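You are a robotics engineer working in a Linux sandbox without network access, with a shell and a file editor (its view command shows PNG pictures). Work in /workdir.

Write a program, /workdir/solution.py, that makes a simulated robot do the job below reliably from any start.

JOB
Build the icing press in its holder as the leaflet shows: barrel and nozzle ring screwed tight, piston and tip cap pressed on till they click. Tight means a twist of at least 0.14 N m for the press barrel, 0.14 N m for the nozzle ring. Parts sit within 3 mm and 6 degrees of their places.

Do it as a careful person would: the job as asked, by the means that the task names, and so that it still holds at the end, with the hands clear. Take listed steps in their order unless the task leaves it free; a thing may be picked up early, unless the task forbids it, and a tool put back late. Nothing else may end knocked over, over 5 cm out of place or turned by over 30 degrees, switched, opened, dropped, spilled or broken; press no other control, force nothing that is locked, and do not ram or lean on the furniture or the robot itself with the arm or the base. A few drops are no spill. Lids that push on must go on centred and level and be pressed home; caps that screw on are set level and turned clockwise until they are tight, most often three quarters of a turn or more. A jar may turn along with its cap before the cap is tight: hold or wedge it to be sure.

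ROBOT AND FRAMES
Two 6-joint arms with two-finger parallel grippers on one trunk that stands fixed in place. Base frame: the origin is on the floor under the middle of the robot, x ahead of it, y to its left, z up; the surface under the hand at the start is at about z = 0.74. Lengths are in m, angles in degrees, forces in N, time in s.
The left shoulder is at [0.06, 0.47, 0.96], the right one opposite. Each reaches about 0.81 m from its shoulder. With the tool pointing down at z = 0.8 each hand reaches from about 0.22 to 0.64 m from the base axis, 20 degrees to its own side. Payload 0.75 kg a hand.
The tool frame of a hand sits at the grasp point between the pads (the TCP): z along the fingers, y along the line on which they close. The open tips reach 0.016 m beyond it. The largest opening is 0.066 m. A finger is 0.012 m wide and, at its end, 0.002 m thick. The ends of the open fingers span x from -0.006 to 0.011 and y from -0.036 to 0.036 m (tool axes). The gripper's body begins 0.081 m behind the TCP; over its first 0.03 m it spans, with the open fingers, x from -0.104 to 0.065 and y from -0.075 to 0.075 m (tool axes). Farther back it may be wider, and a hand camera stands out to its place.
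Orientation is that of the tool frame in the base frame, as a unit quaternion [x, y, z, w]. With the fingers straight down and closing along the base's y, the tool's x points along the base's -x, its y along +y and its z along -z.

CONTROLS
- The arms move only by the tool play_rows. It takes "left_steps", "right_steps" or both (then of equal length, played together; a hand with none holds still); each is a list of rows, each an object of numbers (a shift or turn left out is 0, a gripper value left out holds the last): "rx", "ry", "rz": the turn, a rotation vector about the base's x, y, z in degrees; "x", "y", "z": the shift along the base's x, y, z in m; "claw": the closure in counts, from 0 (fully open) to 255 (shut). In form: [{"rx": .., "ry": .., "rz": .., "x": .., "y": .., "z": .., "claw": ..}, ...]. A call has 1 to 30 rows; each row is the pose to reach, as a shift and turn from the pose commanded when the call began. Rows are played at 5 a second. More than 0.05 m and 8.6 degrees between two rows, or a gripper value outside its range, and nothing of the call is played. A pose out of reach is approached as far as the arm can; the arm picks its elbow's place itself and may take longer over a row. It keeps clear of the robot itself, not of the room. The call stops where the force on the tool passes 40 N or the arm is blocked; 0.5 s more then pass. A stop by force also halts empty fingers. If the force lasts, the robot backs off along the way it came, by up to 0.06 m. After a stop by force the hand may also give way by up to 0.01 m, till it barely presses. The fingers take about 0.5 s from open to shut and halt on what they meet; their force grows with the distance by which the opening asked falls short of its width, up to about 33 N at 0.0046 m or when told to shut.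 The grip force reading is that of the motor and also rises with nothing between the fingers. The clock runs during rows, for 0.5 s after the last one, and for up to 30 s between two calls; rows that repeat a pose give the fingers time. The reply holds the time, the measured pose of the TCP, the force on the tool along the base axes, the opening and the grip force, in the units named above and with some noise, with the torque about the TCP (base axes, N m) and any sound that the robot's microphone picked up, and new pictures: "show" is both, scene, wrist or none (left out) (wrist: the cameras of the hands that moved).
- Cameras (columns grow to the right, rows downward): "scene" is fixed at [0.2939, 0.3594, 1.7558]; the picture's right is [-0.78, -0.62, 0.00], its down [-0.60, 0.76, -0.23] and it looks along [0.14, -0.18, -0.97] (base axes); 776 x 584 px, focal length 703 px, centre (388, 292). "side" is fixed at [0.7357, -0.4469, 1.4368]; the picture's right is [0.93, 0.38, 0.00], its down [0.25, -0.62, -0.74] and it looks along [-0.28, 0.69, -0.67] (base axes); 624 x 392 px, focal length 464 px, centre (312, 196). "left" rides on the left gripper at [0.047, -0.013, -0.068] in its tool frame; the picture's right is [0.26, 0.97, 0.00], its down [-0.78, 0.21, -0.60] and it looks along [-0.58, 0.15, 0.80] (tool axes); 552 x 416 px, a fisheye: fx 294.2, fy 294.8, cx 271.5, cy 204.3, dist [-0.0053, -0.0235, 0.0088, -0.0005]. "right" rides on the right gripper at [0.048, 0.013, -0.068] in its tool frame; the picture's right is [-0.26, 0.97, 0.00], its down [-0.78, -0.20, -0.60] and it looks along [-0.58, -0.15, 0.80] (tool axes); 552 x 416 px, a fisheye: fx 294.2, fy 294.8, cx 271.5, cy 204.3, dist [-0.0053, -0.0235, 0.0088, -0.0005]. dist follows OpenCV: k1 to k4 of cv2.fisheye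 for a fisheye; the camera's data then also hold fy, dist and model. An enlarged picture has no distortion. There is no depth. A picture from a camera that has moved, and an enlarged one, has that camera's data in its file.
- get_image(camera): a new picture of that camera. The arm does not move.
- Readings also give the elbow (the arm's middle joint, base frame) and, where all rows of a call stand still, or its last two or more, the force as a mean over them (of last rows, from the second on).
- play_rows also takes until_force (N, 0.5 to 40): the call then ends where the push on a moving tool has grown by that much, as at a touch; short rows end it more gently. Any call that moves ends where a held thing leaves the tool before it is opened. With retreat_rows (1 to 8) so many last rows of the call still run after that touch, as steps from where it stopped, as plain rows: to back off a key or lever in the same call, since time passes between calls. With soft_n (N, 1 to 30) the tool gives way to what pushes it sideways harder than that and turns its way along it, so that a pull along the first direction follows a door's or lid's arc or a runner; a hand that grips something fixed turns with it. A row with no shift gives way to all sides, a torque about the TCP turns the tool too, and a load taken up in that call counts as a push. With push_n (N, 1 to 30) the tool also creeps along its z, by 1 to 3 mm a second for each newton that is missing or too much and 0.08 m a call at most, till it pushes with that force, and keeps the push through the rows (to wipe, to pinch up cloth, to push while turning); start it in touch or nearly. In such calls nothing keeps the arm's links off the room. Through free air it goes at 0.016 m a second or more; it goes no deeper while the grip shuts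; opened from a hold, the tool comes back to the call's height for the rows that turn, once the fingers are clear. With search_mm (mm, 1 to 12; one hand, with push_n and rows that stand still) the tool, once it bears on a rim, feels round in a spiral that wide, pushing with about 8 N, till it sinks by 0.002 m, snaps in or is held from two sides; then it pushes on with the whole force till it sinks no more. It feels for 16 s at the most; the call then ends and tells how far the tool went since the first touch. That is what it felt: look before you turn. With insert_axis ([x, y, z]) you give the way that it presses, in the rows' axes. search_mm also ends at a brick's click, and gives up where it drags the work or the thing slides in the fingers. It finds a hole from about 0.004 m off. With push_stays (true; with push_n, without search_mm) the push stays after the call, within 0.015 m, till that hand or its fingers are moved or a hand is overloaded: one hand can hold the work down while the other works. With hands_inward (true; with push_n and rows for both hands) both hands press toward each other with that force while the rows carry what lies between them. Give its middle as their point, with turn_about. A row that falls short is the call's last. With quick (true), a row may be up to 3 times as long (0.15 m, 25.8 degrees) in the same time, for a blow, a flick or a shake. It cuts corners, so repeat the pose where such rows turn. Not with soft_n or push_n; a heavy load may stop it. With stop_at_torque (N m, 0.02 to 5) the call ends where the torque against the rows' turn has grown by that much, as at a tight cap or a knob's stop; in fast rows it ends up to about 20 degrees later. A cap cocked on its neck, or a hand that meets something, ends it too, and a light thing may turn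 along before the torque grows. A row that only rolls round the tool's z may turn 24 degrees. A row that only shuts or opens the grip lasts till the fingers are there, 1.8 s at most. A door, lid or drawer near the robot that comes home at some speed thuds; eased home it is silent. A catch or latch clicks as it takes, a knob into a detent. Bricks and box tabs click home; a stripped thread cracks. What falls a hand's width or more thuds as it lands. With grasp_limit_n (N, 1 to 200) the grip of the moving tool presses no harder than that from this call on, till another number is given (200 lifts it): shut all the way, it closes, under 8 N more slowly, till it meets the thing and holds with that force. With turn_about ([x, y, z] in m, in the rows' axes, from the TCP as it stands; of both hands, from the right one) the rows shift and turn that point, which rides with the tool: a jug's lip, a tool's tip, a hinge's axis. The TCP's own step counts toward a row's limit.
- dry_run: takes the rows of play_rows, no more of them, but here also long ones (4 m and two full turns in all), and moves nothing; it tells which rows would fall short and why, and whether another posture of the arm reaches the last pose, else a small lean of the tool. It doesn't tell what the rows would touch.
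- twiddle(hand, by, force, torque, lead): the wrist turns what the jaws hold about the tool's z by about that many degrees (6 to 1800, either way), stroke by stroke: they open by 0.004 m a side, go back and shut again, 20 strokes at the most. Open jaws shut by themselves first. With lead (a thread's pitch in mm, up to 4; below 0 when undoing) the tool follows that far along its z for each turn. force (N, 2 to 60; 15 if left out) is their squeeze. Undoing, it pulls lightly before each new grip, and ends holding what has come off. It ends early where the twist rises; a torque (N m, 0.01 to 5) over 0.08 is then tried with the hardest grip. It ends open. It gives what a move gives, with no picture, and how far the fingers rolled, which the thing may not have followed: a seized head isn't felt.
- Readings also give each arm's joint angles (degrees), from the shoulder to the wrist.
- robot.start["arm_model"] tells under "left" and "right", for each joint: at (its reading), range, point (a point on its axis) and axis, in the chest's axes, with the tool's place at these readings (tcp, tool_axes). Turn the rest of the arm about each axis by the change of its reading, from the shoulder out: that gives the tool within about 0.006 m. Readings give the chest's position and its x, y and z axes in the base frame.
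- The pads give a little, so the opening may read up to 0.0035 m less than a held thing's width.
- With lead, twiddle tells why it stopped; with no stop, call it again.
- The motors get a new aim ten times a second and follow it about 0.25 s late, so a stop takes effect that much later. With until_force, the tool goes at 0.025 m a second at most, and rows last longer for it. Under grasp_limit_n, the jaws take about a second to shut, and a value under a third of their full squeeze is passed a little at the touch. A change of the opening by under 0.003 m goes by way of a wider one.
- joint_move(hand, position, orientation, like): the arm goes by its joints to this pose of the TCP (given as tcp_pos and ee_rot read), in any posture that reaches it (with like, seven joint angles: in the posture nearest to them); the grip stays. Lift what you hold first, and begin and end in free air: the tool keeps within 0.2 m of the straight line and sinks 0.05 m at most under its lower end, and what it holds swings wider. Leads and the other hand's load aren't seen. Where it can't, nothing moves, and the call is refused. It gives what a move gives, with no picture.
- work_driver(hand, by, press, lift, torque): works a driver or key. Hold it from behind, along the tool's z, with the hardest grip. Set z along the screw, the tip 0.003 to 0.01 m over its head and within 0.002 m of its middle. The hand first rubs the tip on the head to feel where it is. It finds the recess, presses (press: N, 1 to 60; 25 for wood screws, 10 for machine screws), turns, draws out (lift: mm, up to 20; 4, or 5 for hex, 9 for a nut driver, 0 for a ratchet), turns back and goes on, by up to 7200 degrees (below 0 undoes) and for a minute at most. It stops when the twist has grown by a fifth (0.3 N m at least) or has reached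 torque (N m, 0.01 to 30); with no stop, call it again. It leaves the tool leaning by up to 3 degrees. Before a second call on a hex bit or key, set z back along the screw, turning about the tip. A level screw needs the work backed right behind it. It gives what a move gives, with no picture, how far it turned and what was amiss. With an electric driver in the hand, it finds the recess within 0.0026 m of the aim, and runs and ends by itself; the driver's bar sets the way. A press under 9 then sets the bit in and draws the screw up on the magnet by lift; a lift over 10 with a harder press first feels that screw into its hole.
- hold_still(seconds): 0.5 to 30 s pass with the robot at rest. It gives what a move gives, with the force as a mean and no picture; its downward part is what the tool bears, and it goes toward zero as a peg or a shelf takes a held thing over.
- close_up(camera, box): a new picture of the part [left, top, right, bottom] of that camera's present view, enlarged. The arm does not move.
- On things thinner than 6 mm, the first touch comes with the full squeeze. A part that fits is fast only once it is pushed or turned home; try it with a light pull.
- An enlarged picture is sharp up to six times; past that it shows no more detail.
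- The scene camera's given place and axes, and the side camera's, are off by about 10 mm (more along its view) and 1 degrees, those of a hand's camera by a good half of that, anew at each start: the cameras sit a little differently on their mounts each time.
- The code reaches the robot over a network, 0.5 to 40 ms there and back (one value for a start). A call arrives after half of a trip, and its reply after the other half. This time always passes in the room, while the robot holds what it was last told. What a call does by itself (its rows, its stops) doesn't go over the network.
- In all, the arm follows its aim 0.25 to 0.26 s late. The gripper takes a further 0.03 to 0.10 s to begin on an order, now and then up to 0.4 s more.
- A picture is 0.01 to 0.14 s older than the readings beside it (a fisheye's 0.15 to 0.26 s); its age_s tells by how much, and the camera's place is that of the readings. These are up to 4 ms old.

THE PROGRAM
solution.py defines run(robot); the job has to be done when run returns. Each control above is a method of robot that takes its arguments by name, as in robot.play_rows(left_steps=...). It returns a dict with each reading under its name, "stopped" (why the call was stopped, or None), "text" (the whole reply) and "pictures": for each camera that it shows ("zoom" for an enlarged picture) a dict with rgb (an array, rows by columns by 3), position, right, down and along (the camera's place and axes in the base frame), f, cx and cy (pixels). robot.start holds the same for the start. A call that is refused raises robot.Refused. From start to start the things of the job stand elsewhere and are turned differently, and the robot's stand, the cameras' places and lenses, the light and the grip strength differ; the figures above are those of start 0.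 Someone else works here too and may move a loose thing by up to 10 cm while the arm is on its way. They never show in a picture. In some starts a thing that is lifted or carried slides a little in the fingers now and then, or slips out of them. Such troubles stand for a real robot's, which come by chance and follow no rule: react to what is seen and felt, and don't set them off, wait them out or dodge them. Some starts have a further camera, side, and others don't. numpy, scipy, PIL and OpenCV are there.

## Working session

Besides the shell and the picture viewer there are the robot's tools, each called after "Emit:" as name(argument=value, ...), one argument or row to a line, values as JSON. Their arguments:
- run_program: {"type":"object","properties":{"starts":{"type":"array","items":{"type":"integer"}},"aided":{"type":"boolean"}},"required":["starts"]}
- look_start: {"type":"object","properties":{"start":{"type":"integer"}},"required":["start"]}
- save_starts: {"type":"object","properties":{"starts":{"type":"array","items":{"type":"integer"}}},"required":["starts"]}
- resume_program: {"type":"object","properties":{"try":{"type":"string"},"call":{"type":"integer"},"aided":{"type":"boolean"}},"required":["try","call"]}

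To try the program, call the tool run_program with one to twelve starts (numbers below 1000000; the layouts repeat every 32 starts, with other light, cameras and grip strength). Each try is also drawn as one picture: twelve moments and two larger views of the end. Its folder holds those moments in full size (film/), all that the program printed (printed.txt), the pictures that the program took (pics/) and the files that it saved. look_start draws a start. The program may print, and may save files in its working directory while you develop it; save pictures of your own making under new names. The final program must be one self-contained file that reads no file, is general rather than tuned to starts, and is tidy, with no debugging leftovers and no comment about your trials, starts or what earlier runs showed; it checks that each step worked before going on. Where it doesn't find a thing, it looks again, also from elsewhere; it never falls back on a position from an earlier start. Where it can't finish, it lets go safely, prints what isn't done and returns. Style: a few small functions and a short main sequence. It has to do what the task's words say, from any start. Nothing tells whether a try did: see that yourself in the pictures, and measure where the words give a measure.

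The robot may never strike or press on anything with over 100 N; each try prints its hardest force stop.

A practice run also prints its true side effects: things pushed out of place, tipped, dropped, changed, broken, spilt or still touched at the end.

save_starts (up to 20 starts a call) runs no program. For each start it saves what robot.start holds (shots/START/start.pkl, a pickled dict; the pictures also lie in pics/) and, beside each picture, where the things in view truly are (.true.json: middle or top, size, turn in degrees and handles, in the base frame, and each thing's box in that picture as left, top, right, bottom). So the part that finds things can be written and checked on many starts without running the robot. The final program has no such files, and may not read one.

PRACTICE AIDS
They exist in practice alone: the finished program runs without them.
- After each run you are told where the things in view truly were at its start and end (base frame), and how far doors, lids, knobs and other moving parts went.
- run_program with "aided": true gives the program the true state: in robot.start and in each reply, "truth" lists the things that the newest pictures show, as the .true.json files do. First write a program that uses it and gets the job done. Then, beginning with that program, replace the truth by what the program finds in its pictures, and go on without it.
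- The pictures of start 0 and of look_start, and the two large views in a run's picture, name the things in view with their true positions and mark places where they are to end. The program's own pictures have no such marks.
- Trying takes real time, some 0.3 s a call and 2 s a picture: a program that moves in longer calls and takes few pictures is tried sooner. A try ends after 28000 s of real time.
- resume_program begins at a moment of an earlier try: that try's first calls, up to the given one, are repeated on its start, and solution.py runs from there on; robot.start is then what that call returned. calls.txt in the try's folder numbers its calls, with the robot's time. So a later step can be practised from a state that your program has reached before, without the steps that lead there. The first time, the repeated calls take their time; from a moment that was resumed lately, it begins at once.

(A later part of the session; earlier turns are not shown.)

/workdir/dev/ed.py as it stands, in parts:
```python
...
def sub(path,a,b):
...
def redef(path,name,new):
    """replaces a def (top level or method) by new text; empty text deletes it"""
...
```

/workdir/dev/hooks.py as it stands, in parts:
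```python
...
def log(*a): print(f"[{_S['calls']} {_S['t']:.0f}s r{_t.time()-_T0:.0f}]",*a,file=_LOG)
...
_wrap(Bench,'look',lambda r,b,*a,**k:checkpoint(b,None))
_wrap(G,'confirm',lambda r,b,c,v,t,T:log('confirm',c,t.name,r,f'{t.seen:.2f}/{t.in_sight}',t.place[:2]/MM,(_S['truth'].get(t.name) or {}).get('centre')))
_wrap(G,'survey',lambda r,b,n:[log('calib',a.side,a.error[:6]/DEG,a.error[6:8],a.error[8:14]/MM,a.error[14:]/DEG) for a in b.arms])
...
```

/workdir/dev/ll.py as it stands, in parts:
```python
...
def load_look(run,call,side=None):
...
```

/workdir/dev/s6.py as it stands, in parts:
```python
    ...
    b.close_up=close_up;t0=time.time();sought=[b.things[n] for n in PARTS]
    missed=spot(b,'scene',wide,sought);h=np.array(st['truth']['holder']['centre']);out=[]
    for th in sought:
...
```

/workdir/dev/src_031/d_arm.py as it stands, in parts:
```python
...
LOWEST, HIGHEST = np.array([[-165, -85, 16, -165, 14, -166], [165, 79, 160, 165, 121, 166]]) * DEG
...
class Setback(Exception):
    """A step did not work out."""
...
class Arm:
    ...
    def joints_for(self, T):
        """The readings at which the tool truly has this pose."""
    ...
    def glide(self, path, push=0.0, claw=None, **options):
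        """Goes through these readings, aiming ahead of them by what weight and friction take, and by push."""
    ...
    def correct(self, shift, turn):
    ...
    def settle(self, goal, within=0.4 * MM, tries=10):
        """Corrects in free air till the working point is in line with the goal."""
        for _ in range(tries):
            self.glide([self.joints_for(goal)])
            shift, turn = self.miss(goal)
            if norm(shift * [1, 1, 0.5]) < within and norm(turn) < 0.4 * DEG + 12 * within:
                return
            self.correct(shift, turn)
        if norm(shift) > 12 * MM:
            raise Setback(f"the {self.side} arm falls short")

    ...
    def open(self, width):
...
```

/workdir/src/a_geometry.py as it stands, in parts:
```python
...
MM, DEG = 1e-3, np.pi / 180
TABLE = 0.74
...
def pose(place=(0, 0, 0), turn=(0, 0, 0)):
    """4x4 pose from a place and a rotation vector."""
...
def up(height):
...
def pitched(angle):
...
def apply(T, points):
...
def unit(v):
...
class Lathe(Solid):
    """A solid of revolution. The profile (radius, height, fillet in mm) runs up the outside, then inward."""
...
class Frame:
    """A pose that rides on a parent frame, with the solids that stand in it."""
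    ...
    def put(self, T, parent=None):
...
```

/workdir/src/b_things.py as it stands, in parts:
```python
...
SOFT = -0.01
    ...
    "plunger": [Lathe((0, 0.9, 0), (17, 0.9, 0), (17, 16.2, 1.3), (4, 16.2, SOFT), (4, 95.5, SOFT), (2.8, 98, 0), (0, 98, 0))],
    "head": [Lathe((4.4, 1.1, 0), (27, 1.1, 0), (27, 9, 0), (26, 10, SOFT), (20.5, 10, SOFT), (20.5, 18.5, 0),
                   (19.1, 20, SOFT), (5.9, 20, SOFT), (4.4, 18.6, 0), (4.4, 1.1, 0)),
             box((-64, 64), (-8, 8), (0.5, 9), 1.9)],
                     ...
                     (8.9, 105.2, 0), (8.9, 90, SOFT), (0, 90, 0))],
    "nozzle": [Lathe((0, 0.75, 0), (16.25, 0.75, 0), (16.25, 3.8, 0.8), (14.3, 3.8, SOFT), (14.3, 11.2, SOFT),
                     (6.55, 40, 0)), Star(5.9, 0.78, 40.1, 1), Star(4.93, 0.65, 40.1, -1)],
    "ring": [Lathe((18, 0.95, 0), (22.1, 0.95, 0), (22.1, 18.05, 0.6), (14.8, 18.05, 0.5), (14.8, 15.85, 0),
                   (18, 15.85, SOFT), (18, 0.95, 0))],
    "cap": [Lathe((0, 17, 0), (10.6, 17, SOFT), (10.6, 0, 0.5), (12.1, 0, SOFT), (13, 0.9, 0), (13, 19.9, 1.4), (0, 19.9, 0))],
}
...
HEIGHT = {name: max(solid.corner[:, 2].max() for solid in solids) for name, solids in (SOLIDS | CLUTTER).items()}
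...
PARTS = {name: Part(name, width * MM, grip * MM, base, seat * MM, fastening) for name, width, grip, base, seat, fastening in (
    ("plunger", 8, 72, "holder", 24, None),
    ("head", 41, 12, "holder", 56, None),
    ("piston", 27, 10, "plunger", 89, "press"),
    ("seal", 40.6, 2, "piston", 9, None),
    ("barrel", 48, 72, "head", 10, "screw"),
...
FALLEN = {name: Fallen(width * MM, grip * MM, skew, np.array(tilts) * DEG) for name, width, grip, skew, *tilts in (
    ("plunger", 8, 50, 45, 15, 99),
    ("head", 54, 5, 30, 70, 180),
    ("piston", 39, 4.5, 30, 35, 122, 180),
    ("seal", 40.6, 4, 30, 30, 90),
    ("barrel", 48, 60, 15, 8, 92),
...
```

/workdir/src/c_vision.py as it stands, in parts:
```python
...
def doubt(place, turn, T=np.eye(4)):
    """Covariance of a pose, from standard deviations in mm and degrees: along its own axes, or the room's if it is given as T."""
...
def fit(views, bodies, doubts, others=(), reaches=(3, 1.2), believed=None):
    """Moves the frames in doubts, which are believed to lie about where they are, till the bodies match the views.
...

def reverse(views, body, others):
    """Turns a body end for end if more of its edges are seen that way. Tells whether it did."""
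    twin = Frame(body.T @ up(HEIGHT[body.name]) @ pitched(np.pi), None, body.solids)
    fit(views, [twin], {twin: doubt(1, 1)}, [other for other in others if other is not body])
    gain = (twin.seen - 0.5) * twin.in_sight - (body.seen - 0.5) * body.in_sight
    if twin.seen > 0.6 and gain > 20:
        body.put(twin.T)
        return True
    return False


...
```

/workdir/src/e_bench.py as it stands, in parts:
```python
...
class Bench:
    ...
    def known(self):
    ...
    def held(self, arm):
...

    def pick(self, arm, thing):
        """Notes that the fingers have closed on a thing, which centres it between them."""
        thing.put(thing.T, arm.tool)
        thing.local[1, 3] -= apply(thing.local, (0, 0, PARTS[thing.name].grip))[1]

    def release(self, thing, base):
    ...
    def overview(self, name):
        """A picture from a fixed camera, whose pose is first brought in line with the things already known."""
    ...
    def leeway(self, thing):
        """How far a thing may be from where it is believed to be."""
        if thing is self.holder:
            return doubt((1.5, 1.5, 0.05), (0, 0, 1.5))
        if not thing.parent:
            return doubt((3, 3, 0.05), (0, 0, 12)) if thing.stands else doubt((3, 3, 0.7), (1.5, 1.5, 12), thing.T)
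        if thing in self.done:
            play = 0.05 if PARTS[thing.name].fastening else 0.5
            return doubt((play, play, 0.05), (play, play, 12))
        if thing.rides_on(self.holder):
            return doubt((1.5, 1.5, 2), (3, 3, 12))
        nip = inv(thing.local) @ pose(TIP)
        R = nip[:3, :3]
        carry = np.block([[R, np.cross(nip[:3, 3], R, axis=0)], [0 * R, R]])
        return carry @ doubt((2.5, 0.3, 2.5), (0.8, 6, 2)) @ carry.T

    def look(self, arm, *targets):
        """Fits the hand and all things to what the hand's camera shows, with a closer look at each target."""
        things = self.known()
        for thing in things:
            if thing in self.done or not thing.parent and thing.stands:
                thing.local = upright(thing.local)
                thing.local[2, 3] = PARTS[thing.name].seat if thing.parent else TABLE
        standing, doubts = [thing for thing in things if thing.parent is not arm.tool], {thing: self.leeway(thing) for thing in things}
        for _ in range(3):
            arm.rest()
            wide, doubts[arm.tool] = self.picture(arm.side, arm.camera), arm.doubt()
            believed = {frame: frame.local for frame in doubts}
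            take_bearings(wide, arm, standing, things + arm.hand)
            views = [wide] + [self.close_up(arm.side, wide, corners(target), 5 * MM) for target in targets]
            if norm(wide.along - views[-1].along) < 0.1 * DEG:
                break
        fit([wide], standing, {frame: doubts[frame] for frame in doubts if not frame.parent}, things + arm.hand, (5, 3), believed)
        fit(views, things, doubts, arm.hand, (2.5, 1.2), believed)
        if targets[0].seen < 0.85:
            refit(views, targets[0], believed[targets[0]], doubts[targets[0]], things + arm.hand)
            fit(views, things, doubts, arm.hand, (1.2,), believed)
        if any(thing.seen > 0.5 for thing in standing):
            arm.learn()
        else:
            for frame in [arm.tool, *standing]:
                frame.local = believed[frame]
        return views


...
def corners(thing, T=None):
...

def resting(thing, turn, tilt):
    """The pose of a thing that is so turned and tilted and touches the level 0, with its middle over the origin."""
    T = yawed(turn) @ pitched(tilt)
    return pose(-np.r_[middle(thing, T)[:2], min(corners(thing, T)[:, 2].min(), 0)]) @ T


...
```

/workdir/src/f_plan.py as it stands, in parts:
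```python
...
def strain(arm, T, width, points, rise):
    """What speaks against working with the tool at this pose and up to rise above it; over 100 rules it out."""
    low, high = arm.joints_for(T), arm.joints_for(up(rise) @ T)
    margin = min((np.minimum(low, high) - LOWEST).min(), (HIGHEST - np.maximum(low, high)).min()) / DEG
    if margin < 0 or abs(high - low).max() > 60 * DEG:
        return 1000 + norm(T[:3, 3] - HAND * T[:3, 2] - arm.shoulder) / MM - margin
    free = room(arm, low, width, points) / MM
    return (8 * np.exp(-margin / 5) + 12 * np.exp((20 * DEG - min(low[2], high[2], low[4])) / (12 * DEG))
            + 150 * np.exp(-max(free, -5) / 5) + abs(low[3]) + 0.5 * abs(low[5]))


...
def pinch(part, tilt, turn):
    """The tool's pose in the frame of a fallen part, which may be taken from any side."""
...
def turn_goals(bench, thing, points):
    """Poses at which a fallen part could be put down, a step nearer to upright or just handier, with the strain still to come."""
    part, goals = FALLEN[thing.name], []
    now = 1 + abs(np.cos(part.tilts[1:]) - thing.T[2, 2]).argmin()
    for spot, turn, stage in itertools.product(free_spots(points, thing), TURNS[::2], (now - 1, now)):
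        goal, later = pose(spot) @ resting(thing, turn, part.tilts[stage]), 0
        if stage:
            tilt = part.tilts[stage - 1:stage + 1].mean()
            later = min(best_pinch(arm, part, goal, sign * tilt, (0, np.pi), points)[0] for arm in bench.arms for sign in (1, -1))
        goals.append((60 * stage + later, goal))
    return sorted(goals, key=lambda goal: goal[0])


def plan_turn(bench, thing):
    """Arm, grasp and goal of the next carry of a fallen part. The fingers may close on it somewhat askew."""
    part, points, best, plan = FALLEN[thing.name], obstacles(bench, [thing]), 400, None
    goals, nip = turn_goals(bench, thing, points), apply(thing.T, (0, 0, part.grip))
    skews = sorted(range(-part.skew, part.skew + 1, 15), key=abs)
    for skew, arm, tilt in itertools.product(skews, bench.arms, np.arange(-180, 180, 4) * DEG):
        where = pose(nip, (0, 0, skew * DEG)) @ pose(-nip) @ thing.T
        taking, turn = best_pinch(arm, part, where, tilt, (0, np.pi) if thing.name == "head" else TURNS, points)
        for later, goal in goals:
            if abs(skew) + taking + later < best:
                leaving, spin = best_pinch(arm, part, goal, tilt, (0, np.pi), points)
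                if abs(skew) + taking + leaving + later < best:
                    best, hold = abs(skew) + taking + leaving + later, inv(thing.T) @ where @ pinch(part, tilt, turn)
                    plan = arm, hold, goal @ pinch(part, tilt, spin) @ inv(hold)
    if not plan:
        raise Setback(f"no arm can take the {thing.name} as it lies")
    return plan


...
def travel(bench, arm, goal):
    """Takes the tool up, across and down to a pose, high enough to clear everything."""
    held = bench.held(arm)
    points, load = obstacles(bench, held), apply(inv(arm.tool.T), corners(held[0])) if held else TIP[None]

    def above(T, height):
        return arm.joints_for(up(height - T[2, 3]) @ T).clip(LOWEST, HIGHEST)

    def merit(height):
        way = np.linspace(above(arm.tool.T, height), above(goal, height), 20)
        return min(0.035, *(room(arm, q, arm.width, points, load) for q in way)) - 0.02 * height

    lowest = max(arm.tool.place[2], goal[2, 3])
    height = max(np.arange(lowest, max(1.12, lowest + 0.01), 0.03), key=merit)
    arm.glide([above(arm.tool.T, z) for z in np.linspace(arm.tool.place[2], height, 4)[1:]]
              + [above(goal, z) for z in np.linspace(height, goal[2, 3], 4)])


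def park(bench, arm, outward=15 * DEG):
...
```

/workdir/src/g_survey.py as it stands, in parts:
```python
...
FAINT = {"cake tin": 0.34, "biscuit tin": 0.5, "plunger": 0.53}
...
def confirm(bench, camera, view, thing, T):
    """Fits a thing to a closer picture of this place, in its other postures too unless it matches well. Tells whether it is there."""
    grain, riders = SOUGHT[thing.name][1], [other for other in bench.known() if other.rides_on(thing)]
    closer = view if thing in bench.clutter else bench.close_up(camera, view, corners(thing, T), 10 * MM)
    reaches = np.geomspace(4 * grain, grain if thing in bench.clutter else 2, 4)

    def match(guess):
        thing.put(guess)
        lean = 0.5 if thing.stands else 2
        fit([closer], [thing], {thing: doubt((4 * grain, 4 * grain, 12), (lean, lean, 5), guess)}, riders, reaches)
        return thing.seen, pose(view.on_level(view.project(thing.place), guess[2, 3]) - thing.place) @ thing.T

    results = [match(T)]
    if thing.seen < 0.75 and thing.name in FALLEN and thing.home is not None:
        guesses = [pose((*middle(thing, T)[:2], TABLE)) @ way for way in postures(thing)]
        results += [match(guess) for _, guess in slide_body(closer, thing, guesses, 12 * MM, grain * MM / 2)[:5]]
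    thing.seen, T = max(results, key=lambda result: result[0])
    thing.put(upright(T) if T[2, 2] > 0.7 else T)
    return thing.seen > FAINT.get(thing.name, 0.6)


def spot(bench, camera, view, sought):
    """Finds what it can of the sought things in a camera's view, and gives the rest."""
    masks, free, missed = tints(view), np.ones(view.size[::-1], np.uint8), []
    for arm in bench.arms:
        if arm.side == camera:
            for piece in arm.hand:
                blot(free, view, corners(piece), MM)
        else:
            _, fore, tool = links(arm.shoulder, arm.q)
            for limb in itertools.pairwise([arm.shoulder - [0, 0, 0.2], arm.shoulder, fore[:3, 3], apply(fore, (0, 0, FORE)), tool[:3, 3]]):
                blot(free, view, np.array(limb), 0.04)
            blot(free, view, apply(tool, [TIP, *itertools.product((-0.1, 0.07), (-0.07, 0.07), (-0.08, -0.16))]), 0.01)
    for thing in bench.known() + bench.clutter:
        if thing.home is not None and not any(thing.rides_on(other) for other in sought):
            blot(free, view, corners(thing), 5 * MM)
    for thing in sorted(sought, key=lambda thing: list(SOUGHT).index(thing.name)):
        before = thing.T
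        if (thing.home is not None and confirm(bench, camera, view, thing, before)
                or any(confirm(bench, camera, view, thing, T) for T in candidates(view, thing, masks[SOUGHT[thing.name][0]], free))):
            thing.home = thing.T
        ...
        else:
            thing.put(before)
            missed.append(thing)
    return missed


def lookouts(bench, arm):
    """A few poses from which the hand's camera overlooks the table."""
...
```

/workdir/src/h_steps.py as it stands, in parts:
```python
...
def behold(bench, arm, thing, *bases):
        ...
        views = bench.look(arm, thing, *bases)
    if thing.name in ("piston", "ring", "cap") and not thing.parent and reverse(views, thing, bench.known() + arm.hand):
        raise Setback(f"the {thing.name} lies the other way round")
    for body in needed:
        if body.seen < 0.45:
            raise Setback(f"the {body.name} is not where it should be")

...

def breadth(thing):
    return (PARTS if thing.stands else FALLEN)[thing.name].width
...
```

```bash
cd /workdir && python - <<'E'
import sys; sys.path.insert(0,'dev')
from ed import *
sub('f','''+ 150 * np.exp(-max(free, -5) / 5) + abs''','''+ 150 * np.exp(-max(free, -5) / 5) + 60 * (free < 5) + abs''')
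sub('f','60 * stage + later','45 * stage + later')
sub('f','''    held = bench.held(arm)
    points, load =''','''    held, q = bench.held(arm), arm.joints_for(goal)
    if abs(q - q.clip(LOWEST, HIGHEST)).max() > 15 * DEG:
        raise Setback(f"the {arm.side} arm cannot get there")
    points, load =''')
sub('f','''plan = arm, hold, goal @ pinch(part, tilt, spin) @ inv(hold)''','''plan = arm, hold, goal @ pinch(part, tilt, spin) @ squared(inv(hold), part.grip)''')
redef('e','pick','''    def pick(self, arm, thing):
        """Notes that the fingers have closed on a thing."""
        thing.put(thing.T, arm.tool)
        thing.local = squared(thing.local, handle(thing).grip)
''')
sub('e','''def resting(''','''def handle(thing):
    return (PARTS if thing.stands else FALLEN)[thing.name]


def squared(T, height):
    """A part's pose in the tool's frame once the fingers, closing on it at this height, have centred and squared it."""
    nip = apply(T, (0, 0, height))
    return pose(nip * [1, 0, 1], np.arcsin(T[1, 2]) * unit(np.cross((0, 1, 0), T[:3, 2]))) @ pose(-nip) @ T


def resting(''')
sub('e','''                thing.local[2, 3] = PARTS[thing.name].seat if thing.parent else TABLE
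''','''                thing.local[2, 3] = PARTS[thing.name].seat if thing.parent else TABLE
            elif not thing.parent:
                thing.local = up(TABLE - corners(thing)[:, 2].min()) @ thing.local
''')
sub('e','(3, 3, 0.7)','(3, 3, 0.4)')
redef('h','breadth','')
sub('h','breadth(thing)','handle(thing).width')
sub('h','''    if thing.name in ("piston", "ring", "cap") and not thing.parent and''','''    if thing.name in ("head", "piston", "ring", "cap") and not thing.parent and''')
sub('h','''        if body.seen < 0.45:
''','''        if body.seen < (0.45 if body.parent or body is bench.holder else 0.33):
''')
redef('c','reverse','''def reverse(views, body, others):
    """Turns a body end for end if one of its ends is in view and more of its edges are seen that way. Tells whether it did."""
    twin = Frame(body.T @ up(HEIGHT[body.name]) @ pitched(np.pi), None, body.solids)
    fit(views, [twin], {twin: doubt(2, 2)}, [other for other in others if other is not body], (5, 3, 1.2))
    gain = (twin.seen - 0.5) * twin.in_sight - (body.seen - 0.5) * body.in_sight
    if twin.seen > 0.55 and gain > 20 and abs(body.T[:3, 2] @ unit(body.place - views[0].camera.place)) > 0.35:
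        body.put(twin.T)
        return True
    return False
''')
sub('d','''                return
            self.correct(shift, turn)
''','''                return
            if self.force[2] > 14 and shift[2] < -3 * MM:
                raise Setback(f"the {self.side} hand meets something")
            self.correct(shift, turn)
''')
sub('g','''    """Fits a thing to a closer picture of this place, in its other postures too unless it matches well. Tells whether it is there."""''','''    """Fits a thing to a closer picture of this place, in its other postures too unless it matches well. Over 1 means that it is there."""''')
sub('g','''    thing.seen, T = max(results, key=lambda result: result[0])
''','''    thing.seen, T = max(results, key=lambda result: result[0] + 0.15 * (result is results[0]))
''')
sub('g','''    return thing.seen > FAINT.get(thing.name, 0.6)''','''    return thing.seen / FAINT.get(thing.name, 0.6)''')
sub('g','def spot(bench, camera, view, sought):','def spot(bench, camera, view, sought, rigour):')
sub('g','''thing, before)
                or any(confirm(bench, camera, view, thing, T) for''','''thing, before) > rigour
                or any(confirm(bench, camera, view, thing, T) > rigour for''')
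redef('g','survey','''def search(bench, needed, sought, rigour):
    """Looks for the sought things from ever other places while a needed one is missing, and gives those not found.

    An arm that has not yet looked over the table does so too, and thereby learns its errors before it goes near anything.
    """
    for camera, outward in itertools.product(bench.cameras, (15 * DEG, -60 * DEG)):
        if needed & set(sought):
            for arm in bench.arms:
                park(bench, arm, outward)
            sought = spot(bench, camera, bench.overview(camera), sought, rigour)
    for arm in bench.arms:
        park(bench, arm)
    for arm in bench.arms[::-1]:
        if bench.known() and (needed & set(sought) or not arm.error.any()):
            for lookout in lookouts(bench, arm):
                arm.glide([arm.joints_for(lookout)])
                sought = spot(bench, arm.side, bench.look(arm, bench.known()[0])[0], sought, rigour)
            park(bench, arm)
    return sought


def survey(bench, needed):
    """Finds everything that is loose on the table anew; for a needed thing, a fainter match has to do in the end."""
    sought = [thing for thing in bench.things.values() if not thing.parent] + [thing for thing in bench.clutter if thing.home is None]
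    for rigour in (1, 0.75):
        sought = search(bench, set(needed), sought, rigour)
    if set(needed) & set(sought):
        raise Setback("not found: " + ", ".join(thing.name for thing in needed if thing in sought))
''')
sub('dev/s6.py',"wide,sought)","wide,sought,1)")
sub('dev/hooks.py',"c,t.name,r,f","c,t.name,r>1,f")
sub('b','Lathe((4.4, 1.1, 0), (27, 1.1, 0),','Lathe((4.4, 0, 0), (25.9, 0, SOFT), (27, 1.1, 0),')
sub('b','(4.4, 18.6, 0), (4.4, 1.1, 0))','(4.4, 18.6, 0), (4.4, 0, 0))')
sub('b','''Lathe((18, 0.95, 0), (22.1, 0.95, 0),''','''Lathe((18, 8, 0), (18, 0, 0.5), (21.15, 0, SOFT), (22.1, 0.95, 0),''')
sub('b','(18, 15.85, SOFT), (18, 0.95, 0))','(18, 15.85, SOFT), (18, 8, 0))')
sub('b','''Lathe((0, 0.75, 0), (16.25, 0.75, 0),''','''Lathe((0, 12, 0), (13, 12, SOFT), (13, 0, 0.5), (15.5, 0, SOFT), (16.25, 0.75, 0),''')
sub('b','(10.6, 17, SOFT)','(10.6, 17, 0.5)')
E
cat > dev/t2.py <<'E'
# margins of the end-for-end test on logged looks
import os;os.environ['OMP_NUM_THREADS']=os.environ['OPENBLAS_NUM_THREADS']='1'
from ll import *
import re,collections,multiprocessing as mp
cv2.setNumThreads(1)
C=[]
for d in sorted(glob.glob('/workdir/runs/03[13]_*')):
    for l in open(d+'/log.txt'):
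        m=re.search(r'\[(\d+) .*?look(\d+) . w\S+ (head|piston|ring|cap) (\S+)/\d+ \[(.*?)\]( t\d+)? TRUE.*? z(\S+) tilt(\d+)',l)
        if m and abs(int(m[7]))<3 and float(m[4])>.3: C.append((os.path.basename(d),int(m[1]),m[3],int(m[8]),m[2]))
def one(c):
    b,a,V=load_look(c[0],c[1]);t=b.things[c[2]];O=[o for o in b.known()+a.hand if o is not t];r=[]
    for T in (t.T,t.T@up(HEIGHT[t.name])@pitched(np.pi)):
        f=Frame(T,None,t.solids);fit(V,[f],{f:doubt(2,2)},O,(5,3,1.2));r.append((T[2,2]*np.cos(c[3]*DEG),f.seen,(f.seen-.5)*f.in_sight))
    r.sort();return c,r[1][1],r[1][2]-r[0][2]
S=collections.defaultdict(list)
for c,s,g in mp.Pool(2).map(one,C): S[c[2],c[3]].append((g,s,f"{c[0][-2:]}:{c[4]}"))
for k,v in sorted(S.items()): v.sort();print(k,len(v),f'seen {np.median([x[1] for x in v]):.2f} gain median {v[len(v)//2][0]:.0f} lowest',[(round(x[0]),x[2]) for x in v[:4]])
E
python dev/t2.py
```

```text
('cap', 0) 43 seen 0.94 gain median 61 lowest [(21, '44:68'), (26, '44:67'), (38, '35:67'), (38, '47:80')]
('cap', 1) 1 seen 0.92 gain median 58 lowest [(58, '47:85')]
('cap', 90) 4 seen 0.76 gain median -5 lowest [(-18, '54:36'), (-7, '54:37'), (-5, '54:34'), (3, '54:35')]
('cap', 180) 9 seen 0.84 gain median 43 lowest [(20, '59:66'), (31, '59:67'), (33, '54:32'), (39, '59:68')]
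('head', 0) 44 seen 0.84 gain median 55 lowest [(-108, '59:16'), (-102, '59:18'), (-81, '59:19'), (-69, '59:17')]
('head', 180) 11 seen 0.95 gain median 56 lowest [(31, '59:33'), (37, '59:10'), (41, '53:38'), (44, '59:34')]
('piston', 0) 41 seen 0.71 gain median 26 lowest [(2, '54:52'), (8, '57:17'), (12, '57:18'), (13, '39:24')]
('ring', 0) 36 seen 0.89 gain median 133 lowest [(88, '57:35'), (92, '56:13'), (98, '62:7'), (101, '54:7')]
('ring', 13) 14 seen 0.87 gain median 149 lowest [(117, '62:10'), (121, '62:21'), (128, '62:20'), (134, '62:23')]
```

```bash
cd /workdir; ls; wc -l src/*.py
```

```text
__pycache__
dev
lg
mk
pics
runs
shots
sm
solution.py
src
start0
view
  195 src/a_geometry.py
   60 src/b_things.py
  235 src/c_vision.py
  215 src/d_arm.py
  164 src/e_bench.py
  211 src/f_plan.py
  141 src/g_survey.py
  271 src/h_steps.py
 1492 total
```

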